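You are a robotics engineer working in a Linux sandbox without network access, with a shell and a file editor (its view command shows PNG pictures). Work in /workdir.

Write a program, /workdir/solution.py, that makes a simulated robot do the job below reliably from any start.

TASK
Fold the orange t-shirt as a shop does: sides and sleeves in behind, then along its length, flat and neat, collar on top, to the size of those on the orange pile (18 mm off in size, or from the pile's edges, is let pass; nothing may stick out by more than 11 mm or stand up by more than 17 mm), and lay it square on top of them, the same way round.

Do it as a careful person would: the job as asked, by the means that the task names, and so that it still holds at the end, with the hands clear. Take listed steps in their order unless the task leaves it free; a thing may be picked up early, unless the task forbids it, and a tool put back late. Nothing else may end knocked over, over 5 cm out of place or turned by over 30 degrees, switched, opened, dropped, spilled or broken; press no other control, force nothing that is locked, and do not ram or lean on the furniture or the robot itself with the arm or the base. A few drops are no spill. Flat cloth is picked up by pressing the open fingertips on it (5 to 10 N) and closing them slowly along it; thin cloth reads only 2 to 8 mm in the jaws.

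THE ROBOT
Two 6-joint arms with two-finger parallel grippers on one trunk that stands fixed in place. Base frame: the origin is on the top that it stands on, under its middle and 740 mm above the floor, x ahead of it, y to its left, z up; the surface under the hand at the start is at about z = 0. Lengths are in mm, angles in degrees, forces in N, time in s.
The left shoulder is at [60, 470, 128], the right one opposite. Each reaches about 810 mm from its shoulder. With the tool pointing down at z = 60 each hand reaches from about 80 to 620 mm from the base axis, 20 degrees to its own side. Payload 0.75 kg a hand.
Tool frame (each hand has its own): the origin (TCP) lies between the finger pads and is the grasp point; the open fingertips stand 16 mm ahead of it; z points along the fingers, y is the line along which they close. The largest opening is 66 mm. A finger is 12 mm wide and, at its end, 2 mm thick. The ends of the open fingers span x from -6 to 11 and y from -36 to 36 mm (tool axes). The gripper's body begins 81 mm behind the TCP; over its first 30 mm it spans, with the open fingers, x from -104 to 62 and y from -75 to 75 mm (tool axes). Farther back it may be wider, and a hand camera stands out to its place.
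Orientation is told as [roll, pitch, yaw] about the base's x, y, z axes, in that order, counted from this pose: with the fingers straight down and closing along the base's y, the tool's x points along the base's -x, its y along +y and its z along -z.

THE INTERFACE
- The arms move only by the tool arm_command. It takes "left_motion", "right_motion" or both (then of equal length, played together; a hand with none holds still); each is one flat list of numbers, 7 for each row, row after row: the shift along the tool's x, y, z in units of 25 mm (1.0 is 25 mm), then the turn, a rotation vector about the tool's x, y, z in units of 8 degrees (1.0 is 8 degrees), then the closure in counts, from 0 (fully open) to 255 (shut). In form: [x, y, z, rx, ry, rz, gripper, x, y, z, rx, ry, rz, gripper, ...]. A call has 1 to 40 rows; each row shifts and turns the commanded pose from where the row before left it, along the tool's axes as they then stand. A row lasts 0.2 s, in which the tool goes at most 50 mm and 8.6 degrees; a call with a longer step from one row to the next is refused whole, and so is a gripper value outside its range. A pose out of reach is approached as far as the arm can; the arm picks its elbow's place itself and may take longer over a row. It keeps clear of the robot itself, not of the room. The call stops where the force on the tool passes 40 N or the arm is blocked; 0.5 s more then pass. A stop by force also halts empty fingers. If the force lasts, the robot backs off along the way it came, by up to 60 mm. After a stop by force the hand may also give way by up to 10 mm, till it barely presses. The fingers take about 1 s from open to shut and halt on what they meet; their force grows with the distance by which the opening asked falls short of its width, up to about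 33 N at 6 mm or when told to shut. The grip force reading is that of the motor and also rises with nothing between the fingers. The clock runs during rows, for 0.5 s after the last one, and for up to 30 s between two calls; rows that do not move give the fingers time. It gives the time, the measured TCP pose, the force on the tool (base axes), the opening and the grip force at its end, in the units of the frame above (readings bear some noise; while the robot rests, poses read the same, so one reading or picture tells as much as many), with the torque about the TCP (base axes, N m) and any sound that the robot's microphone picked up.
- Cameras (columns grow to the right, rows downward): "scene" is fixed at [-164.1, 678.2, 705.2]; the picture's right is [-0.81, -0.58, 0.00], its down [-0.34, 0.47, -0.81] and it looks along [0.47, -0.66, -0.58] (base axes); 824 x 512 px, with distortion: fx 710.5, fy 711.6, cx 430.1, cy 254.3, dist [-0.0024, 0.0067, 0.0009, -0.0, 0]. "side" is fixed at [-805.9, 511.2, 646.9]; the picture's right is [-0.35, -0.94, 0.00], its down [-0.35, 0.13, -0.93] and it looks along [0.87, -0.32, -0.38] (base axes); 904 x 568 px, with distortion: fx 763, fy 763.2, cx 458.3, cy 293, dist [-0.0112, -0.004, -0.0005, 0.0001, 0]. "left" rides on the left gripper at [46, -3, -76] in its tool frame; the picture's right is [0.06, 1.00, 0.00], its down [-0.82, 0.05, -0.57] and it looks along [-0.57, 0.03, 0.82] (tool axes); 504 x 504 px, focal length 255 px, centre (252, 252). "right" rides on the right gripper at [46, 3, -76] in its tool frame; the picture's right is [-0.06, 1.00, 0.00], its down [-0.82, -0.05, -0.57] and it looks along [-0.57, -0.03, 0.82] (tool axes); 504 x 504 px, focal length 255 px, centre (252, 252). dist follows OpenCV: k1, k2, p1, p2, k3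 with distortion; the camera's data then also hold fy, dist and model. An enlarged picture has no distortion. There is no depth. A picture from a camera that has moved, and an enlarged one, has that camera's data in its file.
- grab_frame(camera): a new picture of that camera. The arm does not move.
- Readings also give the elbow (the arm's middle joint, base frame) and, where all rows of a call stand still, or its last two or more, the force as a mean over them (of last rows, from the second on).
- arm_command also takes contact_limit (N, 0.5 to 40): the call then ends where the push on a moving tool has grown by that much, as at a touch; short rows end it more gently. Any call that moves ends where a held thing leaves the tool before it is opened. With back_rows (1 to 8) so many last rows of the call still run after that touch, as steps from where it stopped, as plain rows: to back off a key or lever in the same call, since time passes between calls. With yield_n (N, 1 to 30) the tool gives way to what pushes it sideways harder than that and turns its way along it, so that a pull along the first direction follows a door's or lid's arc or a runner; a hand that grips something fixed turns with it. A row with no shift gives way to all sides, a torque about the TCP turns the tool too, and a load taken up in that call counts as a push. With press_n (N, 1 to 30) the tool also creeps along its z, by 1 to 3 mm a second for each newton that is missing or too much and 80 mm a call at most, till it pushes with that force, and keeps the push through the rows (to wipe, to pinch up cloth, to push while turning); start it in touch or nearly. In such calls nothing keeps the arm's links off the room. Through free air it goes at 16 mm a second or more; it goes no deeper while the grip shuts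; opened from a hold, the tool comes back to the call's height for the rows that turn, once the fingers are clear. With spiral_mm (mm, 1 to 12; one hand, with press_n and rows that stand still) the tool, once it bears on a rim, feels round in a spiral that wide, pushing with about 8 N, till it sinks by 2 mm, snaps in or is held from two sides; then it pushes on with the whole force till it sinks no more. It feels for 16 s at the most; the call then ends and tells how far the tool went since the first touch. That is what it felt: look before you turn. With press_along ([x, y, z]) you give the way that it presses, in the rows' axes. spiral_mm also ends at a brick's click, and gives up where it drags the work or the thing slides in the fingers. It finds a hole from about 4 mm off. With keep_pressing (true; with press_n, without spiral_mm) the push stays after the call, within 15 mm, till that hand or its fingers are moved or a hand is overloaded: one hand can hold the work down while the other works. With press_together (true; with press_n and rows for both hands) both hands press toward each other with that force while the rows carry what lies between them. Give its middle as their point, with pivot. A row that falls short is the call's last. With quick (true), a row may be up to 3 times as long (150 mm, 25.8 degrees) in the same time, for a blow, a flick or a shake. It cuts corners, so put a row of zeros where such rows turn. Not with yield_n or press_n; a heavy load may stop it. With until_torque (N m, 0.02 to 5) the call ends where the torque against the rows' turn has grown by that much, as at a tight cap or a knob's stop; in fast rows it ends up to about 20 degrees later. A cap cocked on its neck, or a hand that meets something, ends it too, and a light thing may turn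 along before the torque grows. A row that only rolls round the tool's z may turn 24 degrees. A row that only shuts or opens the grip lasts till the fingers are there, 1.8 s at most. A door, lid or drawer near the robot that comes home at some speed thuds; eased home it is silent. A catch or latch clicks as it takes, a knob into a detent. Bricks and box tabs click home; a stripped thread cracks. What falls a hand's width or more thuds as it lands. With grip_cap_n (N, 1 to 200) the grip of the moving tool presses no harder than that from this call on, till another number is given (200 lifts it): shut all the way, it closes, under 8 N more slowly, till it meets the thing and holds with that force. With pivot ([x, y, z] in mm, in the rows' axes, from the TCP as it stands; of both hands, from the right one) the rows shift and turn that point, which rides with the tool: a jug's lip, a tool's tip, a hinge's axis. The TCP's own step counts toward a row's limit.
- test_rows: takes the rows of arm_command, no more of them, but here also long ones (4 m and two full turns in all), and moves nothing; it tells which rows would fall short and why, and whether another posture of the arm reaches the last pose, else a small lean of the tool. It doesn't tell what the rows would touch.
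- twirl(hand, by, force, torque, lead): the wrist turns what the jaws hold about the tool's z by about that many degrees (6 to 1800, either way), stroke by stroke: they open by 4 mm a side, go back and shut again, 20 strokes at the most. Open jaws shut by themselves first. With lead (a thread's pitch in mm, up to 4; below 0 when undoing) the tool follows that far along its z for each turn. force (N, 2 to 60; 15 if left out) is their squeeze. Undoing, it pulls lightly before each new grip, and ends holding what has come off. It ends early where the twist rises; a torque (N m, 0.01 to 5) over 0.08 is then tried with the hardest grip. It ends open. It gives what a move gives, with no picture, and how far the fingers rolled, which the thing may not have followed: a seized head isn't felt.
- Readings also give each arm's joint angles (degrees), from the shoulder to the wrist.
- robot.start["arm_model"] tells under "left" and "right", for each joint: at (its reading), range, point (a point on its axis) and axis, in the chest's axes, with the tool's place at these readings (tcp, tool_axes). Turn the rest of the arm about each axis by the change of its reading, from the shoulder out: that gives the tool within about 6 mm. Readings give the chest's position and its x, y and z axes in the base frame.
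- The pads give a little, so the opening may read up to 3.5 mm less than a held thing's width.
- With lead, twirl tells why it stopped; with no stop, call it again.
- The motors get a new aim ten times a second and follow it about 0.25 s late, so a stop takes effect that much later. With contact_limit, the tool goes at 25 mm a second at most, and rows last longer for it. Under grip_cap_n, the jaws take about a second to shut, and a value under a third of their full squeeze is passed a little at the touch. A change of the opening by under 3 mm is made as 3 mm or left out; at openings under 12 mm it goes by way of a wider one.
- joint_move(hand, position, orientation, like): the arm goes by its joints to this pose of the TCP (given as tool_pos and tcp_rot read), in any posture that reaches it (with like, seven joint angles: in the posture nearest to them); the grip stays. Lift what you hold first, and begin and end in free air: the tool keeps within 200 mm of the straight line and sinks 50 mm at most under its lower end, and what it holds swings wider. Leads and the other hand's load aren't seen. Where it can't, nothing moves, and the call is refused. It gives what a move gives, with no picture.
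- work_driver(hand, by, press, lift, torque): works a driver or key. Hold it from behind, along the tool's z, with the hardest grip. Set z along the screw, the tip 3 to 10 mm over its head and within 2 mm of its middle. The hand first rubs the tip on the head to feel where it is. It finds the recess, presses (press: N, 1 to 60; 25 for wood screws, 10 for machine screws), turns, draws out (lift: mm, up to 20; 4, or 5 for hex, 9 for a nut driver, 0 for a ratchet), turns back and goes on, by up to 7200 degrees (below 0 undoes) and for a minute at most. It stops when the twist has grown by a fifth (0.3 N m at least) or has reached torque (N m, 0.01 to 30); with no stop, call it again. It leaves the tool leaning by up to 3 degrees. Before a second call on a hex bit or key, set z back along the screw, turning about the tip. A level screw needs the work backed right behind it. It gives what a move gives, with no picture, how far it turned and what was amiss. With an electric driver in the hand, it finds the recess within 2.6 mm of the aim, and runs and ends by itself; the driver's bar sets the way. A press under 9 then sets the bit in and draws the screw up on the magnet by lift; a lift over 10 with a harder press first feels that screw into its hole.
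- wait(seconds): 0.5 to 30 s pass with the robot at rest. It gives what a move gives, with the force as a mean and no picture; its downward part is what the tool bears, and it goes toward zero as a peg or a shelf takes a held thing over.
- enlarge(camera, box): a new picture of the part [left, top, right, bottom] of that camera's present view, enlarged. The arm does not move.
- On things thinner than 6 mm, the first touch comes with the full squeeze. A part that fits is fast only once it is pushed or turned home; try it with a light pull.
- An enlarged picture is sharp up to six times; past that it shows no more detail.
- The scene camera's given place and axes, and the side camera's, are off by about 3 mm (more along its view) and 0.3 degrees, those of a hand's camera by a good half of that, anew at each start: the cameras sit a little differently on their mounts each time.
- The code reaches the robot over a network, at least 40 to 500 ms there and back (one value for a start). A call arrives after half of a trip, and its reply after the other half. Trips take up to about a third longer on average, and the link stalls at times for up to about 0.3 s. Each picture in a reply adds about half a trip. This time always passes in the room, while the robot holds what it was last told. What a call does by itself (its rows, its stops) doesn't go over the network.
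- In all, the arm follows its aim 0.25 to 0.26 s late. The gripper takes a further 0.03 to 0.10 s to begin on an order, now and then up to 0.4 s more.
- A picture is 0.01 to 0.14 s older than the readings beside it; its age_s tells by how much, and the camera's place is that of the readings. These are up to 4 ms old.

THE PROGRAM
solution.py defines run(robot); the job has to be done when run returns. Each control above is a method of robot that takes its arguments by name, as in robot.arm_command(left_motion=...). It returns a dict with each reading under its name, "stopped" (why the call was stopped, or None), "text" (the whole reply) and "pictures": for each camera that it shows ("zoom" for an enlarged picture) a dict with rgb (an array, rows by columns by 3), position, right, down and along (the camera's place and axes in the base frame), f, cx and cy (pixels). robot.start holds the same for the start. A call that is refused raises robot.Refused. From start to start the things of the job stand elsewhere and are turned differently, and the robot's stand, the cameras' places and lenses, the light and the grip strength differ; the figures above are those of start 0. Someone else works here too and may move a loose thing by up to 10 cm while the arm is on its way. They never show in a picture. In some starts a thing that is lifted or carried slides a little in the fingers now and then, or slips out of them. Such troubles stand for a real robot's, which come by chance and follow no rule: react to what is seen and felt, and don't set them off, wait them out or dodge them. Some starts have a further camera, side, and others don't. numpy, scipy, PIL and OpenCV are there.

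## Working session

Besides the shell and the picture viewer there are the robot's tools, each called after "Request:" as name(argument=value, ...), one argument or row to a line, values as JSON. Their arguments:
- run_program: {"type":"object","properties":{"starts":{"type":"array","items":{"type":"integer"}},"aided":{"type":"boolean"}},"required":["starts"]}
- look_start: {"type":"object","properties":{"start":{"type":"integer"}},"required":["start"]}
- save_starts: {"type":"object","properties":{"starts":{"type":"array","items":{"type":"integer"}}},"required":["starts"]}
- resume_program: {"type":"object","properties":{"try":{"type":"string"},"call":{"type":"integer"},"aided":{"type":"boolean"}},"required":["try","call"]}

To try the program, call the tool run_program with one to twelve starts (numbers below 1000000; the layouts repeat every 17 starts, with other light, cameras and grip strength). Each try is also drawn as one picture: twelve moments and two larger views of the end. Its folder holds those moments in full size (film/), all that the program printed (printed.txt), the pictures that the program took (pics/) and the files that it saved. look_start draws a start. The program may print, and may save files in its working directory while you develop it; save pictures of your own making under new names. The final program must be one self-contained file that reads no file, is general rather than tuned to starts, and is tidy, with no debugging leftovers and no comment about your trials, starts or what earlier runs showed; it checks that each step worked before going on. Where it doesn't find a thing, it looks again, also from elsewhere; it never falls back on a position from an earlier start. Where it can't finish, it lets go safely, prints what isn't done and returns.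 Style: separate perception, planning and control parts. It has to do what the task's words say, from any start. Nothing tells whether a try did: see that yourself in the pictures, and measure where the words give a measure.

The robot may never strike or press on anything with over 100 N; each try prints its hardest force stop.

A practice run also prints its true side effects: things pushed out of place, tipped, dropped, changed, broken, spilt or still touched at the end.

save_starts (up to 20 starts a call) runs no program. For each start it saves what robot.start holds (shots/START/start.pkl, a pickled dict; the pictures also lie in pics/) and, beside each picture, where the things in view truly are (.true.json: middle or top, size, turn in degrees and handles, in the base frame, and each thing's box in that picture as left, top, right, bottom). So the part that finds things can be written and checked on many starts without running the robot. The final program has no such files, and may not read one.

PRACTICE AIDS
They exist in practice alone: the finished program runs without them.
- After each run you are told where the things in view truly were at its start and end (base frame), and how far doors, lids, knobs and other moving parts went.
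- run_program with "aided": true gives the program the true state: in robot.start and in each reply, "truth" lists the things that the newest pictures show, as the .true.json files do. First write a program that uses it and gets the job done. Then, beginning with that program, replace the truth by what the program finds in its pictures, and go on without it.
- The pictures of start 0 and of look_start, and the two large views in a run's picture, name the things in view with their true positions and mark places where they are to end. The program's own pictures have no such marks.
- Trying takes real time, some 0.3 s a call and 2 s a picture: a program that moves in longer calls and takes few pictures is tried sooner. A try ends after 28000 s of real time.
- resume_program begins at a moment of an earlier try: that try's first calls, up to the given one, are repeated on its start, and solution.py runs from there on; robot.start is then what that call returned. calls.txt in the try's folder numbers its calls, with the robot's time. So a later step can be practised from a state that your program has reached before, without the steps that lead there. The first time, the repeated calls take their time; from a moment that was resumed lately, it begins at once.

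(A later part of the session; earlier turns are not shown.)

```bash
cd /workdir && ls -la . src dev && wc -l src/*.py dev/*.py
```

```text
.:
total 36
drwxr-xr-x  8 agent agent 4096 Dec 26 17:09 .
drwxr-xr-x 22 root  root  4096 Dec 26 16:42 ..
drwxr-xr-x  2 agent agent 4096 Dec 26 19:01 dev
drwxr-xr-x  2 agent agent 4096 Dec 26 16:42 pics
drwxr-xr-x 45 agent agent 4096 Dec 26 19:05 runs
drwxr-xr-x 31 agent agent 4096 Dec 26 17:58 shots
-rw-r--r--  1 agent agent  195 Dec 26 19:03 solution.py
drwxr-xr-x  2 agent agent 4096 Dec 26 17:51 src
drwxr-xr-x  3 agent agent 4096 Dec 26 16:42 start0

dev:
total 112
drwxr-xr-x 2 agent agent  4096 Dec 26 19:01 .
drwxr-xr-x 8 agent agent  4096 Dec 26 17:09 ..
-rw-r--r-- 1 agent agent  4060 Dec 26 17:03 ba.py
-rwxr-xr-x 1 agent agent   127 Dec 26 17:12 build.sh
-rw-r--r-- 1 agent agent  2907 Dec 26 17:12 common.py
-rw-r--r-- 1 agent agent  1929 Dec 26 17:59 dry5.py
-rw-r--r-- 1 agent agent  1056 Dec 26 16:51 e1.py
-rw-r--r-- 1 agent agent  1511 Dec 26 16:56 e2.py
-rw-r--r-- 1 agent agent  1866 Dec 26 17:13 e3.py
-rw-r--r-- 1 agent agent   559 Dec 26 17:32 e4.py
-rw-r--r-- 1 agent agent 15795 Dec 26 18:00 e5.py
-rw-r--r-- 1 agent agent  1060 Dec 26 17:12 env.py
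-rw-r--r-- 1 agent agent  2227 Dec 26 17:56 fake.py
-rw-r--r-- 1 agent agent  2386 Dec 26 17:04 fit1.py
-rw-r--r-- 1 agent agent  1202 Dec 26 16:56 kin.py
-rw-r--r-- 1 agent agent  2537 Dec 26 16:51 lib0.py
-rw-r--r-- 1 agent agent  1422 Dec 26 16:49 ortho.py
-rw-r--r-- 1 agent agent  1287 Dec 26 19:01 pinches.py
-rw-r--r-- 1 agent agent  2025 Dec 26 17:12 rec.py
-rw-r--r-- 1 agent agent   528 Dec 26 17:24 sheet.py
-rw-r--r-- 1 agent agent   603 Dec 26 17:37 surv.py
-rw-r--r-- 1 agent agent  1563 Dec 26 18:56 tops.py
-rw-r--r-- 1 agent agent   342 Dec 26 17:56 variants.py
-rw-r--r-- 1 agent agent  5569 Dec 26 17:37 worlds.pkl

src:
total 100
drwxr-xr-x 2 agent agent  4096 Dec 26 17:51 .
drwxr-xr-x 8 agent agent  4096 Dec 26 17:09 ..
-rw-r--r-- 1 agent agent   745 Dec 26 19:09 00_head.py
-rw-r--r-- 1 agent agent  6110 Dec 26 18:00 10_geometry.py
-rw-r--r-- 1 agent agent  9540 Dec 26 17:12 20_camera.py
-rw-r--r-- 1 agent agent  3985 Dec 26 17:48 30_map.py
-rw-r--r-- 1 agent agent  6423 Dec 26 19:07 35_pile.py
-rw-r--r-- 1 agent agent 10225 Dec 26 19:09 40_shirt.py
-rw-r--r-- 1 agent agent 11817 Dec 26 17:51 50_armplan.py
-rw-r--r-- 1 agent agent  6350 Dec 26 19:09 52_routes.py
-rw-r--r-- 1 agent agent 11529 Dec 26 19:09 55_site.py
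-rw-r--r-- 1 agent agent  5936 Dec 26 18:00 70_rig.py
-rw-r--r-- 1 agent agent  4017 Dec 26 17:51 75_skills.py
    25 src/00_head.py
   168 src/10_geometry.py
   205 src/20_camera.py
    75 src/30_map.py
   124 src/35_pile.py
   185 src/40_shirt.py
   242 src/50_armplan.py
   116 src/52_routes.py
   200 src/55_site.py
   117 src/70_rig.py
    84 src/75_skills.py
    69 dev/ba.py
    48 dev/common.py
    30 dev/dry5.py
    26 dev/e1.py
    30 dev/e2.py
    33 dev/e3.py
    11 dev/e4.py
   263 dev/e5.py
    17 dev/env.py
    34 dev/fake.py
    40 dev/fit1.py
    22 dev/kin.py
    45 dev/lib0.py
    26 dev/ortho.py
    20 dev/pinches.py
    31 dev/rec.py
    12 dev/sheet.py
    14 dev/surv.py
    28 dev/tops.py
     7 dev/variants.py
  2347 total
```

```bash
cd /workdir && cat src/00_head.py src/10_geometry.py src/20_camera.py
```

```text
"""Spread a crumpled t-shirt, fold it as a shop does and lay it square on the pile.

Lengths are in mm and angles in degrees, in the robot's base frame; the table is z = 0.
The parts are: geometry, perception, planning, control, and the job that ties them together.
"""
import itertools
from dataclasses import dataclass, replace
from functools import cache

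import cv2
import numpy as np
from scipy import ndimage
from scipy.interpolate import CubicHermiteSpline
from scipy.spatial import cKDTree
from scipy.spatial.transform import Rotation

HANDS = ("left", "right")
SIDE = {"left": 1.0, "right": -1.0}
OTHER = {"left": "right", "right": "left"}
UP = np.array([0.0, 0.0, 1.0])


class Trouble(Exception):
    """A step could not be done."""


# =============================================================================
# Geometry
# =============================================================================

SHOULDER = {"left": np.array([60.0, 470.0, 128.0]), "right": np.array([60.0, -470.0, 128.0])}
UPPER_ARM, FOREARM, HAND_LENGTH, ARM_KINK = 305.9, 300.0, 200.0, 11.31
JOINT_LOW = np.array([-74.0, -98.0, 24.0, -165.0, 8.0, -168.0])
JOINT_HIGH = np.array([74.0, 66.0, 165.0, 165.0, 120.0, 168.0])
TIP = 16.0                                   # the fingertips stand this far ahead of the TCP
TOOL_DOWN = np.diag([-1.0, 1.0, -1.0])


def norm(v):
    return np.linalg.norm(v, axis=-1)


def unit(v):
    v = np.asarray(v, float)
    return v / np.maximum(norm(v), 1e-9)[..., None]


def heading(degrees):
    angle = np.radians(degrees)
    return np.stack([np.cos(angle), np.sin(angle)], -1)


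def bearing(v):
    v = np.asarray(v, float)
    return np.degrees(np.arctan2(v[..., 1], v[..., 0]))


def wrap(degrees):
    return (degrees + 180.0) % 360.0 - 180.0


def left_of(v):
    return np.stack([-v[..., 1], v[..., 0]], -1)


def at_height(xy, z):
    xy = np.asarray(xy, float)
    return np.concatenate([xy[..., :2], np.broadcast_to(z, xy.shape[:-1])[..., None]], -1)


def turn(axis, degrees):
    """Rotation matrices about the x (0), y (1) or z (2) axis."""
    angle = np.radians(np.asarray(degrees, float))
    i, j = (axis + 1) % 3, (axis + 2) % 3
    matrix = np.zeros(angle.shape + (3, 3))
    matrix[..., axis, axis] = 1.0
    matrix[..., i, i] = matrix[..., j, j] = np.cos(angle)
    matrix[..., j, i] = np.sin(angle)
    matrix[..., i, j] = -np.sin(angle)
    return matrix


def from_rotvec(degrees):
    return Rotation.from_rotvec(np.radians(degrees)).as_matrix()


def to_rotvec(matrix):
    return np.degrees(Rotation.from_matrix(matrix).as_rotvec())


def tool_axes(pointing, closing):
    """Tool axes (as columns) with the fingers along `pointing`, closing along `closing`."""
    z = unit(pointing)
    y = unit(closing - z * np.sum(z * closing, -1, keepdims=True))
    z = np.broadcast_to(z, y.shape)
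    return np.stack([np.cross(y, z), y, z], -1)


def arm_points(hand, joints):
    """Elbow, wrist, TCP and tool axes for these joint angles."""
    q = np.moveaxis(np.asarray(joints, float), -1, 0)
    base = turn(2, q[0])
    elbow = SHOULDER[hand] + UPPER_ARM * (base @ turn(1, q[1] + ARM_KINK))[..., 2]
    forearm = base @ turn(1, q[1] + q[2])
    wrist = elbow + FOREARM * forearm[..., 2]
    axes = forearm @ turn(2, q[3]) @ turn(1, q[4]) @ turn(2, q[5])
    return elbow, wrist, wrist + HAND_LENGTH * axes[..., 2], axes


def forward(hand, joints):
    return arm_points(hand, joints)[2:]


def inverse(hand, tcp, axes):
    """Joint angles for a tool pose, elbow up; out of reach the elbow comes out straight."""
    wrist = tcp - HAND_LENGTH * axes[..., 2] - SHOULDER[hand]
    reach = np.clip(norm(wrist), 20.0, UPPER_ARM + FOREARM)
    slope = np.degrees(np.arctan2(norm(wrist[..., :2]), wrist[..., 2]))

    def corner(near, far):
        cosine = (near ** 2 + reach ** 2 - far ** 2) / (2 * near * reach)
        return np.degrees(np.arccos(np.clip(cosine, -1, 1)))

    upper, lower = slope - corner(UPPER_ARM, FOREARM), slope + corner(FOREARM, UPPER_ARM)
    swing = bearing(wrist)
    m = np.swapaxes(turn(2, swing) @ turn(1, lower), -1, -2) @ axes
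    return np.stack([swing, upper - ARM_KINK, lower - upper + ARM_KINK,
                     np.degrees(np.arctan2(m[..., 1, 2], m[..., 0, 2])),
                     np.degrees(np.arccos(np.clip(m[..., 2, 2], -1, 1))),
                     np.degrees(np.arctan2(m[..., 2, 1], -m[..., 2, 0]))], -1)


def nearest_joints(hand, tcp, axes):
    """Joint angles that come as near to a tool pose as the arm can."""
    wrist = tcp - HAND_LENGTH * axes[..., 2] - SHOULDER[hand]
    excess = np.maximum(norm(wrist) - (UPPER_ARM + FOREARM - 3.0), 0.0)
    return np.clip(inverse(hand, tcp - unit(wrist) * excess[..., None], axes), JOINT_LOW - 2.0, JOINT_HIGH + 2.0)


def joint_slack(joints):
    """How far the tightest joint is from its end; negative where the pose can't be had."""
    return np.minimum(joints - JOINT_LOW, JOINT_HIGH - joints).min(-1)


def ease(share):
    share = np.clip(share, 0.0, 1.0)
    return share * share * (3 - 2 * share)


def depth_inside(polygon, points):
    """Signed distance of points from the sides of a convex, anticlockwise polygon."""
    inward = left_of(unit(np.roll(polygon, -1, 0) - polygon))
    return (np.asarray(points)[..., :2] @ inward.T - np.sum(polygon * inward, -1)).min(-1)


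def resample(line, count):
    """Evenly spaced points along a polyline."""
    line = np.asarray(line, float)
    run = np.r_[0.0, np.cumsum(norm(np.diff(line, axis=0)))]
    stops = np.linspace(0.0, run[-1], count)
    return np.column_stack([np.interp(stops, run, column) for column in line.T])


def spots_around(points, margin, z=0.0, step=45.0):
    """A raster of spots that covers these places and a margin round them."""
    points = np.asarray(points, float).reshape(-1, np.shape(points)[-1])[:, :2]
    low, high = points.min(0) - margin, points.max(0) + margin
    spots = np.mgrid[low[0]:high[0] + step:step, low[1]:high[1] + step:step].reshape(2, -1).T
    return at_height(spots[cKDTree(points).query(spots)[0] <= margin], z)


@dataclass
class Box:
    """A rectangle on the table; `ahead` is the unit vector along its length."""
    centre: np.ndarray
    ahead: np.ndarray
    length: float
    width: float

    def point(self, along, across):
        along, across = np.asarray(along, float), np.asarray(across, float)
        return self.centre + along[..., None] * self.ahead + across[..., None] * left_of(self.ahead)

    def axes(self):
        return np.array([self.ahead, left_of(self.ahead)])

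    def local(self, points):
        return (np.asarray(points)[..., :2] - self.centre) @ self.axes().T

    def corners(self, margin=0.0):
        return self.point(np.array([1, -1, -1, 1]) * (self.length / 2 + margin),
                          np.array([1, 1, -1, -1]) * (self.width / 2 + margin))


# =============================================================================
# Perception: cameras
# =============================================================================

class Grid:
    """A top-down raster of the table: rows run along -x and columns along -y."""

    def __init__(self, low, high, step):
        self.step = float(step)
        self.corner = np.array(high, float)
        self.shape = tuple(np.ceil((self.corner - low) / step).astype(int) + 1)

    def to_table(self, pixels):
        return self.corner - np.asarray(pixels, float)[..., ::-1] * self.step

    def to_pixels(self, points):
        return ((self.corner - np.asarray(points)[..., :2]) / self.step)[..., ::-1]

    def points(self):
        rows, columns = np.indices(self.shape)
        return self.to_table(np.stack([columns, rows], -1))

    def fill(self, polygon):
        mask = np.zeros(self.shape, np.uint8)
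        cv2.fillPoly(mask, [np.round(self.to_pixels(polygon) * 16).astype(np.int32)], 1, shift=4)
        return mask > 0

    def sample(self, image, points):
        column, row = np.moveaxis(self.to_pixels(points), -1, 0)
        return ndimage.map_coordinates(image.astype(np.float32), [row, column], order=1, mode="nearest")

    def disc(self, radius):
        size = 2 * int(round(radius / self.step)) + 1
        return cv2.getStructuringElement(cv2.MORPH_ELLIPSE, (size, size))

    def morph(self, mask, operation, radius):
        return cv2.morphologyEx(mask.astype(np.uint8), operation, self.disc(radius)) > 0


def is_orange(rgb):
    red, green, blue = np.moveaxis(cv2.GaussianBlur(rgb, (0, 0), 0.6).astype(np.float32), -1, 0)
    return (red > 1.42 * green) & (red > 2.0 * blue) & (red - blue > 24)


def is_dark(rgb):
    return (cv2.GaussianBlur(rgb, (0, 0), 0.8).max(-1) < 62) & ~is_orange(rgb)


class Calibration:
    """Corrections for the arms' joint readings and for each camera's mount."""
    JOINT_SPREAD = np.array([1.0, 0.6, 0.6, 2.5, 2.0, 2.5])
    HAND_MOUNT_SPREAD = np.array([1.5, 1.5, 1.5, 0.15, 0.15, 0.15])
    FIXED_MOUNT_SPREAD = np.array([3.0, 3.0, 3.0, 0.3, 0.3, 0.3])

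    def __init__(self, start):
        self.cameras = list(HANDS) + [name for name in start["pictures"] if name not in HANDS]
        self.spread = np.array([self.JOINT_SPREAD] * 2 + [self.HAND_MOUNT_SPREAD] * 2
                               + [self.FIXED_MOUNT_SPREAD] * (len(self.cameras) - 2))
        self.values = np.zeros_like(self.spread)
        self.mounts = {}
        for hand in HANDS:
            tcp, axes = read_pose(start, hand)
            position, camera = told_pose(start["pictures"][hand])
            self.mounts[hand] = axes.T @ (position - tcp), axes.T @ camera

    def joint_offsets(self, hand):
        return self.values[HANDS.index(hand)]

    def camera_on_tool(self, hand, tcp, axes):
        shift, mount = self.mounts[hand]
        return tcp + axes @ shift, axes @ mount

    def camera_pose(self, name, position, axes):
        """The true place and axes of a camera, from those that it tells."""
        if name in HANDS:
            shift, mount = self.mounts[name]
            tool = axes @ mount.T
            joints = inverse(name, position - tool @ shift, tool)
            position, axes = self.camera_on_tool(name, *forward(name, joints + self.joint_offsets(name)))
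        error = self.values[2 + self.cameras.index(name)]
        return position + axes @ error[:3], axes @ from_rotvec(error[3:])


def read_pose(reading, hand):
    rotation = Rotation.from_euler("xyz", reading[hand + "_tcp_rot"], degrees=True).as_matrix()
    return np.array(reading[hand + "_tool_pos"], float), rotation @ TOOL_DOWN


def told_pose(picture):
    axes = np.column_stack([picture["right"], picture["down"], picture["along"]])
    return np.array(picture["position"], float), Rotation.from_matrix(axes).as_matrix()


class View:
    """One picture, with the camera that took it."""

    def __init__(self, name, picture, calibration):
        self.name = name
        self.rgb = np.ascontiguousarray(picture["rgb"], np.uint8)
        self.focal = np.array([picture["f"], picture.get("fy", picture["f"])], float)
        self.middle = np.array([picture["cx"], picture["cy"]], float) - 0.5
        self.whole = self.rgb.shape[:2] == (504, 504) and self.focal[0] < 300
        self.told = told_pose(picture)
        if "dist" in picture:
            matrix = np.array([[self.focal[0], 0, self.middle[0]], [0, self.focal[1], self.middle[1]], [0, 0, 1]])
            self.rgb = cv2.undistort(self.rgb, matrix, np.array(picture["dist"], float))
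        self.recalibrate(calibration)

    def recalibrate(self, calibration):
        self.position, self.axes = calibration.camera_pose(self.name, *self.told)

    def project(self, points):
        local = (points - self.position) @ self.axes
        pixels = local[..., :2] / np.maximum(local[..., 2:], 1e-3) * self.focal + self.middle
        return np.clip(pixels, -1e4, 1e4)

    def rays(self, pixels):
        flat = (np.asarray(pixels, float) - self.middle) / self.focal
        return unit(at_height(flat, 1.0) @ self.axes.T)

    def on_plane(self, pixels, z):
        rays = self.rays(pixels)
        return (self.position + rays * ((z - self.position[2]) / np.minimum(rays[..., 2:], -1e-3)))[..., :2]

    def top_down(self, image, grid, z, outside=0):
        """An image of this view as it falls on the plane at height z."""
        pixels = self.project(at_height(grid.points(), z)).astype(np.float32)
        return cv2.remap(image, pixels, None, cv2.INTER_LINEAR, borderValue=outside)


def cloth_features(view, height=35.0):
    """SIFT features on the cloth in a top-down copy of the view: places, descriptors, camera rays."""
    spots = np.argwhere(is_orange(view.rgb))[::7, ::-1]
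    places = view.on_plane(spots, height)
    places = places[norm(places - [250.0, 0.0]) < 750]
    if len(places) < 100:
        return None
    grid = Grid(places.min(0) - 30, places.max(0) + 30, 1.2)
    image = view.top_down(view.rgb, grid, height)
    mask = cv2.dilate(cv2.morphologyEx(is_orange(image).astype(np.uint8), cv2.MORPH_CLOSE,
                                       np.ones((51, 51), np.uint8)), grid.disc(3))
    mask[grid.morph(grid.morph(is_dark(image), cv2.MORPH_OPEN, 14), cv2.MORPH_DILATE, 12)] = 0
    grey = image[..., 0] // 2 + image[..., 1] // 2
    sift = cv2.SIFT_create(contrastThreshold=0.008, edgeThreshold=8)
    points = list({point.pt: point for point in sift.detect(grey, mask) if point.size >= 2.6}.values())
    if len(points) < 10:
        return None
    for point in points:
        point.angle = 0.0
    points, descriptors = sift.compute(grey, points)
    places = grid.to_table([point.pt for point in points])
    descriptors = np.sqrt(descriptors / np.maximum(descriptors.sum(1, keepdims=True), 1e-6))
    return places, descriptors, unit(at_height(places, height) - view.position) @ view.axes


def match_features(first, second, most=40):
    """Index pairs of features that look alike and lie near each other."""
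    likeness = first[1] @ second[1].T
    likeness[norm(first[0][:, None] - second[0]) > 110] = 0.0
    best = likeness.argmax(1)
    runner_up, winner = np.sqrt(np.maximum(2 - 2 * np.sort(likeness, 1)[:, -2:].T, 1e-9))
    good = (likeness.argmax(0)[best] == np.arange(len(best))) & (winner < 0.75 * runner_up) & (winner < 0.5)
    chosen = np.nonzero(good)[0]
    chosen = chosen[np.argsort((winner / runner_up)[chosen])[:most]]
    return (chosen, best[chosen]) if len(chosen) >= 6 else None


def calibrate(calibration, views):
    """Fit the corrections so that all views agree on the cloth; returns the share of matches that do."""
    features = [cloth_features(view) for view in views]
    index, rays = [], []
    for i, j in itertools.combinations([k for k, found in enumerate(features) if found], 2):
        pair = match_features(features[i], features[j])
        if pair:
            index += [(i, j)] * len(pair[0])
            rays.append(np.stack([features[i][2][pair[0]], features[j][2][pair[1]]], 1))
    if len(index) < 60:
        return 0.0
    index, rays = np.array(index), np.concatenate(rays)

    def mismatch(values):
        calibration.values = values.reshape(-1, 6)
        poses = [calibration.camera_pose(view.name, *view.told) for view in views]
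        origin, axes = (np.array(part)[index] for part in zip(*poses))
        ray = np.einsum("nkij,nkj->nki", axes, rays)
        slope = ray[..., :2] / ray[..., 2:]
        hit = origin[..., :2] + slope * (35.0 - origin[..., 2:])
        gap, parallax = hit[:, 0] - hit[:, 1], slope[:, 0] - slope[:, 1]
        rise = -np.sum(gap * parallax, 1) / (np.sum(parallax ** 2, 1) + 50.0 ** -2)
        return np.column_stack([gap + parallax * rise[:, None], rise / 50.0])

    values, spread = calibration.values.ravel().copy(), calibration.spread.ravel()
    for scale in (40, 25, 15, 8, 5, 3, 2, 2, 2):
        error = mismatch(values)
        weight = np.repeat(0.35 / (1 + (norm(error) / scale) ** 2), 3)
        slopes = np.column_stack([(mismatch(values + step) - error).ravel() / 0.01
                                  for step in 0.01 * np.eye(len(values))]) * weight[:, None]
        values = values - np.linalg.solve(slopes.T @ slopes + np.diag(spread ** -2.0),
                                          slopes.T @ (error.ravel() * weight) + values / spread ** 2)
    agreement = np.mean(norm(mismatch(values)) < 3.0)
    for view in views:
        view.recalibrate(calibration)
    return agreement
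```

```bash
cd /workdir && cat src/30_map.py src/35_pile.py src/40_shirt.py
```

```text
# =============================================================================
# Perception: the cloth from above
# =============================================================================

TABLE_GRID = Grid((-250.0, -700.0), (850.0, 700.0), 2.0)
# The part of a hand camera's picture that the open fingers leave free.
CLEAR_OF_FINGERS = np.array([(2, 2), (501, 2), (501, 218), (337, 184), (324, 228), (398, 450), (398, 501),
                             (96, 501), (96, 450), (181, 222), (174, 189), (2, 228)], np.int32)
HAND_WINDOW = cv2.fillPoly(np.zeros((504, 504), np.uint8), [CLEAR_OF_FINGERS], 1)


class TopView:
    """Several views merged on a horizontal plane: where there is cloth, and what it looks like."""

    def __init__(self, views, grid=TABLE_GRID, z=3.0, pile=None):
        self.grid, self.views = grid, views
        points = at_height(grid.points(), z)
        self.rgb = np.zeros(grid.shape + (3,), np.uint8)
        self.detail, cloth, bare = np.zeros((3,) + grid.shape, np.float32)
        self.seen = np.zeros(grid.shape, bool)
        for view in views:
            orange, usable = is_orange(view.rgb), usable_pixels(view, pile)
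            pixels = view.project(points).astype(np.float32)
            layers = np.dstack([orange & usable, ~orange & ~is_dark(view.rgb) & usable, usable]).astype(np.float32)
            is_cloth, is_bare, is_seen = np.moveaxis(cv2.remap(layers, pixels, None, cv2.INTER_LINEAR), -1, 0)
            sight = view.position - points
            detail = view.focal[0] * sight[..., 2] ** 2 / norm(sight) ** 3 * (is_seen > 0.5)
            detail *= np.where(is_cloth + is_bare > 0.5, 1.0, 0.3)
            cloth += is_cloth * detail ** 2
            bare += is_bare * detail ** 2
            better = detail > self.detail
            self.rgb[better] = cv2.remap(view.rgb, pixels, None, cv2.INTER_LINEAR)[better]
            self.detail[better] = detail[better]
        self.seen = self.detail > 0
        self.orange = cloth > 1.5 * bare
        self.cloth = ndimage.binary_fill_holes(grid.morph(self.orange, cv2.MORPH_CLOSE, 3))
        self.mask = largest_patch(self.cloth)


def usable_pixels(view, pile):
    """The pixels of a view that neither the fingers nor the pile fill."""
    usable = HAND_WINDOW.copy() if view.name in HANDS and view.whole else np.ones(view.rgb.shape[:2], np.uint8)
    if pile is not None:
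        solid = np.concatenate([at_height(pile.corners(14), z) for z in (0.0, 44.0)])
        if ((solid - view.position) @ view.axes[:, 2] > 20).all():
            cv2.fillConvexPoly(usable, cv2.convexHull(view.project(solid).astype(np.int32)), 0)
    return usable > 0


def largest_patch(mask):
    labels, count = ndimage.label(mask)
    return labels == 1 + np.bincount(labels.ravel())[1:].argmax() if count else mask



def find_table(views):
    """The table top as a convex, anticlockwise polygon: what has the colour of the ground before the robot."""
    grid = Grid((-350.0, -850.0), (1000.0, 850.0), 6.0)
    x, y = np.moveaxis(grid.points(), -1, 0)
    before_robot = (x > 80) & (x < 450) & (np.abs(y) < 350)
    votes, seen = np.zeros(grid.shape), np.zeros(grid.shape)
    for view in views:
        rgb = view.top_down(cv2.GaussianBlur(view.rgb, (0, 0), 1.2), grid, 0.0)
        free = HAND_WINDOW & ~cv2.dilate(is_orange(view.rgb).astype(np.uint8), np.ones((7, 7), np.uint8))
        free = view.top_down(free * 255, grid, 0.0) > 250
        sample = free & before_robot & ~is_dark(rgb)
        if sample.sum() > 500:
            shade = np.log(rgb + 4.0).mean(-1)
            tint = np.log(rgb + 4.0) - shade[..., None]
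            votes += free & (norm(tint - np.median(tint[sample], 0)) < 0.045) & (np.abs(shade - np.median(shade[sample])) < 0.55)
            seen += free
    top = largest_patch(grid.morph(votes > 0.55 * seen, cv2.MORPH_OPEN, 20))
    hull = cv2.convexHull(grid.points()[top].astype(np.float32))
    return cv2.approxPolyDP(hull, 10.0, True)[:, 0].astype(float)


# =============================================================================
# Perception: the print and the pile
# =============================================================================

DISC_RADIUS = 47.0                           # the print: a pale disc with a dark eye ...
TEXT_BELOW_DISC, TEXT_SIZE = 80.0, (26.0, 150.0)   # ... and a line of text on the side away from the collar


def find_disc(rgb, grid):
    """Where a top-down picture shows the printed disc most clearly: its middle and a score up to 1."""
    orange, value = is_orange(rgb), rgb.max(-1).astype(np.float32)
    if not orange.any():
        return None, 0.0
    pale = ~orange & (value > 0.8 * np.median(value[orange]))
    reach = int((DISC_RADIUS + 18) / grid.step)
    radius = norm(np.stack(np.mgrid[-reach:reach + 1, -reach:reach + 1], -1)) * grid.step

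    def share(mask, inner, outer):
        ring = ((radius >= inner) & (radius < outer)).astype(np.float32)
        return cv2.filter2D(mask.astype(np.float32), -1, ring / ring.sum(), borderType=cv2.BORDER_CONSTANT)

    score = (share(pale, 20, DISC_RADIUS) * share(orange, DISC_RADIUS, DISC_RADIUS + 16)
             * (0.3 + 0.7 * share(~pale, 0, 12)))
    best = np.unravel_index(score.argmax(), grid.shape)
    return grid.to_table(best[::-1]), float(score[best])


def print_direction(rgb, grid, disc):
    """The unit vector from the text to the disc, which points at the collar, and how clear the text is."""
    orange = is_orange(rgb)
    pale = (~orange & (rgb.max(-1) > 0.8 * np.median(rgb.max(-1)[orange]))).astype(np.float32)
    angles = np.arange(0.0, 360.0, 1.0)
    ahead = heading(angles)[:, None, None]

    def band(mask, first, last):
        down = np.arange(first, last + 1, 3.0)[:, None, None]
        across = np.linspace(-0.5, 0.5, 40)[:, None] * TEXT_SIZE[1]
        return grid.sample(mask, disc - down * ahead + across * left_of(ahead)).mean((1, 2))

    near, far = TEXT_BELOW_DISC - TEXT_SIZE[0] / 2, TEXT_BELOW_DISC + TEXT_SIZE[0] / 2
    score = band(pale, near, far) * band(orange, near - 14, near - 2) * (0.5 + 0.5 * band(orange, far + 2, far + 8))
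    score = ndimage.gaussian_filter1d(score, 2.0, mode="wrap")
    return heading(angles[score.argmax()]), float(score.max())


@dataclass
class Pile(Box):
    """The top shirt of the pile; `ahead` points at its collar."""
    height: float = 0.0


def measure_pile(views, near, height=40.0):
    """The folded shirt that lies uppermost near a place, from its print and its outline; None if it isn't seen."""
    grid = Grid(near - 230.0, near + 230.0, 1.5)
    sightings = []
    for view in views:
        disc, score = find_disc(view.top_down(view.rgb, grid, height), grid)
        if score > 0.55:
            sight = at_height(disc, height) - view.position
            sightings.append((view, unit(sight), view.focal[0] * sight[2] ** 2 / norm(sight) ** 3))
    if not sightings:
        return None
    seen, rays, weights = (list(part) for part in zip(*sightings))
    rays, weights, origins = np.array(rays), np.array(weights) ** 2, np.array([view.position for view in seen])
    across_ray = np.eye(3) - rays[:, :, None] * rays[:, None]
    trust = weights / weights.max()
    for _ in range(6):
        prior = np.diag([0.0, 0.0, 0.01])
        middle = np.linalg.solve(np.einsum("n,nij->ij", trust, across_ray) + prior,
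                                 np.einsum("n,nij,nj->i", trust, across_ray, origins) + prior[2] * height)
        miss = norm(np.einsum("nij,nj->ni", across_ray, middle - origins))
        trust = weights / weights.max() / (1 + (miss / 3.0) ** 2)
    best = [seen[k] for k in np.argsort(-trust)[:5]]
    directions = [print_direction(view.top_down(view.rgb, grid, middle[2]), grid, middle[:2]) for view in best]
    ahead = unit(sum(direction * score ** 2 for direction, score in directions))
    pile = Pile(middle[:2], ahead, 0.0, 0.0, middle[2])
    slants = np.array([edge_lines(view, pile)[1:, 1] for view in best])
    if np.isfinite(slants).any():
        pile.ahead = heading(bearing(ahead) + 0.6 * np.nanmedian(slants))
    reaches = np.fmin.reduce([edge_lines(view, pile)[:, 0] for view in best])
    if np.isnan(reaches).any():
        reaches = np.fmin.reduce([edge_lines(view, pile)[:, 0] for view in seen])
    if np.isnan(reaches).any():
        return None
    pile.centre = pile.point((reaches[0] - reaches[1]) / 2, (reaches[2] - reaches[3]) / 2)
    pile.length, pile.width = reaches.reshape(2, 2).sum(1)
    return pile


def edge_lines(view, pile):
    """The cloth's edges ahead of, behind, left and right of the pile's middle: how far out, and how slanted."""
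    grid = Grid(pile.centre - 200.0, pile.centre + 200.0, 1.0)
    rgb = view.top_down(view.rgb, grid, pile.height - 10.0)
    orange = is_orange(rgb)
    bare = ~orange & (rgb.max(-1) > 42) & (view.top_down(usable_pixels(view, None) * np.uint8(255), grid, pile.height - 10.0) > 250)
    out, aside = np.arange(175.0, 80.0, -1.0), np.linspace(-75.0, 75.0, 31)
    lines = np.full((4, 2), np.nan)
    for line, way in zip(lines, (pile.ahead, -pile.ahead, left_of(pile.ahead), -left_of(pile.ahead))):
        spots = pile.centre + out[:, None, None] * way + aside[:, None] * left_of(way)
        edge = (grid.sample(orange, spots) > 0.5).argmax(0)
        clear = (edge > 5) & (grid.sample(bare, spots)[edge - 5, np.arange(len(aside))] > 0.5)
        if clear.sum() > 15:
            line[:] = np.percentile(out[edge[clear]], 90), -np.degrees(np.polyfit(aside[clear], out[edge[clear]], 1)[0])
    return lines


def find_pile_and_shirt(views):
    """The middle of the pile (the squarest patch of cloth with the print on it) and the places that the rest covers."""
    grid = Grid((-250.0, -750.0), (900.0, 750.0), 3.0)
    top = TopView(views, grid, 25.0)
    labels, count = ndimage.label(grid.morph(top.cloth, cv2.MORPH_OPEN, 9))
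    patches = [labels == label for label in range(1, count + 1) if np.sum(labels == label) * grid.step ** 2 > 8000]

    def pile_likeness(patch):
        _, sides, _ = cv2.minAreaRect(np.argwhere(patch).astype(np.float32))
        near = grid.morph(patch, cv2.MORPH_DILATE, 20)
        return patch.sum() / np.prod(sides) + find_disc(top.rgb * near[..., None], grid)[1]

    if len(patches) < 2:
        return None
    patches.sort(key=pile_likeness)
    return grid.points()[patches[-1]].mean(0), grid.points()[max(patches[:-1], key=np.sum)]


# =============================================================================
# Perception: the shirt's shape
# =============================================================================

# One half of the flat shirt, as (along, across) from its middle; `along` runs towards the collar.
HEM_CORNER, ARMPIT, CUFF = np.array([-242.0, 168.0]), np.array([34.0, 168.0]), np.array([24.0, 207.0])
SLEEVE_TIP, SHOULDER_END, NECK_POINT = np.array([116.0, 265.0]), np.array([194.0, 149.0]), np.array([242.0, 56.0])
HALF_PATTERN = np.array([HEM_CORNER, ARMPIT, CUFF, SLEEVE_TIP, SHOULDER_END, NECK_POINT, (231.0, 32.0), (227.0, 10.0)])
DISC_ALONG = 115.0
SHIRT_LENGTH = NECK_POINT[0] - HEM_CORNER[0]


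def both_halves(half):
    """A closed, anticlockwise polygon from its left half, given from the hem up."""
    return np.vstack([half * [1, -1], half[::-1]])


def mirrored(point, side):
    return np.asarray(point) * [1, side]


class Outline:
    """Evenly spaced points round an anticlockwise polygon, with their outward normals."""
    STEP = 4.0

    def __init__(self, polygon):
        ring = np.vstack([polygon, polygon[:1]])
        self.points = resample(ring, max(int(norm(np.diff(ring, axis=0)).sum() / self.STEP), 12))[:-1]
        self.normals = -left_of(unit(np.roll(self.points, -2, 0) - np.roll(self.points, 2, 0)))

    @classmethod
    def of(cls, top, mask=None):
        """The outline of the cloth in a top view; `real` tells where its edge was seen."""
        mask = top.mask if mask is None else mask
        contour = max(cv2.findContours(mask.astype(np.uint8), cv2.RETR_EXTERNAL, cv2.CHAIN_APPROX_NONE)[0], key=len)
        polygon = ndimage.gaussian_filter1d(top.grid.to_table(contour[:, 0]), 1.0, axis=0, mode="wrap")
        outline = cls(polygon if cv2.contourArea(polygon.astype(np.float32), True) > 0 else polygon[::-1])
        outline.points += outline.normals * top.grid.step / 2
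        outline.real = top.grid.sample(top.seen, outline.points + 7 * outline.normals) > 0.5
        return outline

    def sharpness(self, reach=24.0):
        """By how many degrees the outline turns round each point, and the direction in which that corner points."""
        steps = int(reach / self.STEP)
        before = unit(self.points - np.roll(self.points, steps, 0))
        after = unit(np.roll(self.points, -steps, 0) - self.points)
        return wrap(bearing(after) - bearing(before)), -left_of(unit(before + after))


PATTERN_POLYGON = both_halves(HALF_PATTERN)
PATTERN = Outline(PATTERN_POLYGON)
_along, _across = PATTERN.points.T
PARTS = {"whole": np.ones(len(_along), bool), "collar": _along > SHOULDER_END[0], "hem": _along < HEM_CORNER[0] + 90}
for _side in (1, -1):
    PARTS["sleeve", _side] = (_side * _across > HEM_CORNER[1] + 8)
    PARTS["side", _side] = (np.abs(_side * _across - HEM_CORNER[1]) < 1) & (_along < ARMPIT[0])
    PARTS["half", _side] = _side * _across > -NECK_POINT[1] - 5


class PatternMatcher:
    """Lays the pattern of the flat shirt, or a part of it, on an outline."""

    def __init__(self, top):
        self.top = top
        self.outline = Outline.of(top)
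        self.points, self.normals = self.outline.points[self.outline.real], self.outline.normals[self.outline.real]
        self.tree = cKDTree(np.hstack([self.points, 22.0 * self.normals]))

    def nearest(self, frame, part):
        """For the pattern's points: their places, the outline's like points, and how far off these are."""
        places, normals = frame.point(*PATTERN.points[part].T), PATTERN.normals[part] @ frame.axes()
        distance, index = self.tree.query(np.hstack([places, 22.0 * normals]))
        return places, index, distance

    def support(self, frame, part, tolerance=9.0):
        """The share of a part of the pattern that the outline follows."""
        return np.mean(self.nearest(frame, PARTS[part])[2] < tolerance)

    def refine(self, frame, part):
        for scale in (14, 10, 8, 6, 5, 5):
            places, index, distance = self.nearest(frame, PARTS[part])
            weight = 1 / (1 + (distance / scale) ** 2)
            normals, lever = self.normals[index], left_of(places - frame.centre) / 200.0
            slopes = np.column_stack([normals, np.sum(normals * lever, 1)]) * weight[:, None]
            misses = np.sum((self.points[index] - places) * normals, 1) * weight
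            step = np.linalg.solve(slopes.T @ slopes + 0.05 * np.eye(3), slopes.T @ misses)
            frame = shirt_frame(frame.centre + step[:2], bearing(frame.ahead) + np.degrees(step[2] / 200.0))
        return frame

    def guesses(self, part, count=10):
        """Places of the pattern that many pairs of like edges vote for."""
        model, facing = PATTERN.points[PARTS[part]][::2], bearing(PATTERN.normals[PARTS[part]][::2])
        middle = model.mean(0)
        grid = Grid(self.points.min(0) - 300, self.points.max(0) + 300, 8.0)
        peaks = []
        for angle in np.arange(0.0, 360.0, 4.0):
            axes = shirt_frame(np.zeros(2), angle).axes()
            seen, known = np.nonzero(np.abs(wrap(bearing(self.normals)[:, None] - facing - angle)) < 14)
            column, row = np.round(grid.to_pixels(self.points[seen] - (model[known] - middle) @ axes)).astype(int).T
            keep = (np.minimum(row, column) >= 0) & (row < grid.shape[0]) & (column < grid.shape[1])
            votes = np.bincount(row[keep] * grid.shape[1] + column[keep], minlength=np.prod(grid.shape))
            votes = cv2.GaussianBlur(votes.reshape(grid.shape).astype(np.float32), (0, 0), 0.9)
            best = np.unravel_index(votes.argmax(), grid.shape)
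            peaks.append((votes[best], shirt_frame(grid.to_table(best[::-1]) - middle @ axes, angle)))
        chosen = []
        for _, frame in sorted(peaks, key=lambda peak: -peak[0]):
            if all(frame.ahead @ other.ahead < 0.985 for other in chosen):
                chosen.append(frame)
        return chosen[:count]

    def fit(self, part):
        """The place of the shirt that suits a part of its pattern best, and the share of that part that is borne out."""
        frames = [self.refine(frame, part) for frame in self.guesses(part)]
        best = max(frames, key=lambda frame: self.support(frame, part) + 0.5 * self.support(frame, "whole"))
        return best, self.support(best, part)

    def edge_near(self, frame, point):
        """A point of the pattern on the table, shifted as the outline round it is."""
        around = norm(PATTERN.points - point) < 55
        places, index, distance = self.nearest(frame, around)
        weight = 1 / (1 + (distance / 12.0) ** 2)
        slopes = self.normals[index] * weight[:, None]
        misses = np.sum((self.points[index] - places) * self.normals[index], 1) * weight
        return frame.point(*point) + np.linalg.solve(slopes.T @ slopes + 0.3 * np.eye(2), slopes.T @ misses)

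    def corner(self, frame, point, outward, reach=75.0):
        """Where a corner of the pattern is on the outline, and whether it lies flat there; None if it is missing."""
        place = self.edge_near(frame, point)
        shifted = shirt_frame(frame.centre + place - frame.point(*point), bearing(frame.ahead))
        around = norm(PATTERN.points - point) < 40
        if norm(place - frame.point(*point)) < 32 and np.mean(self.nearest(shifted, around)[2] < 12) > 0.8:
            return place, True
        offsets = frame.local(self.points) - point
        near = norm(offsets) < reach
        if not near.any():
            return None, False
        return self.points[near][(offsets[near] @ unit(outward) - 0.3 * norm(offsets[near])).argmax()], False

    def face_up(self, frame):
        """Whether the print shows where it would on a shirt that lies so with its front up."""
        top = self.top
        printed = top.grid.morph(top.mask, cv2.MORPH_ERODE, 5) & ~top.orange
        offset = frame.local(top.grid.points()[printed]) - [DISC_ALONG, 0.0]
        on_disc = norm(offset) < DISC_RADIUS + 15
        on_text = (np.abs(offset + [TEXT_BELOW_DISC, 0.0]) < np.array(TEXT_SIZE) / 2 + 12).all(1)
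        in_place = np.sum(on_disc | on_text)
        return in_place * top.grid.step ** 2 > 500 and in_place > 0.7 * len(offset)


def shirt_frame(centre, angle):
    return Box(centre, heading(angle), SHIRT_LENGTH, 2 * HEM_CORNER[1])


def fit_box(outline, guess):
    """The rectangle that the outline's four sides make, starting from a rough one."""
    points, normals = outline.points[outline.real], outline.normals[outline.real]
    box = guess
    for _ in range(4):
        local, facing = box.local(points), normals @ box.axes().T
        half, reaches, slants, weights = np.array([box.length, box.width]) / 2, [], [], []
        for axis, sign in itertools.product((0, 1), (1, -1)):
            on_side = (sign * facing[:, axis] > 0.75) & (np.abs(local[:, 1 - axis]) < 0.8 * half[1 - axis])
            if on_side.sum() < 12:
                reaches.append(half[axis])
                continue
            out, aside = sign * local[on_side, axis], local[on_side, 1 - axis]
            reaches.append(np.percentile(out, 70))
            slants.append(np.degrees(np.polyfit(aside, out, 1)[0]) * sign * (1 if axis else -1))
            weights.append(np.ptp(aside) ** 3 * (0.3 if (axis, sign) == (0, 1) else 1.0))
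        front, back, left, right = reaches
        angle = bearing(box.ahead) + (np.average(slants, weights=weights) if slants else 0.0)
        box = Box(box.point((front - back) / 2, (left - right) / 2), heading(angle), front + back, left + right)
    return box


def fingers_fit(top, wanted, closing, opening, reach=45.0):
    """The place nearest to the wanted one where both open fingertips come down on the cloth."""
    depth = ndimage.distance_transform_edt(top.mask) * top.grid.step - top.grid.step / 2
    offsets = np.mgrid[-reach:reach + 1:1.5, -reach:reach + 1:1.5].reshape(2, -1).T
    along = heading(closing)
    ends = np.array([way * opening / 2 * along + aside * left_of(along) for way in (1, -1) for aside in (-5.0, 5.0)])
    inside = top.grid.sample(depth, wanted + offsets[:, None] + ends).min(1)
    return at_height(wanted + offsets[(norm(offsets) + 12.0 * np.maximum(2.5 - inside, 0)).argmin()], 0.0)
```

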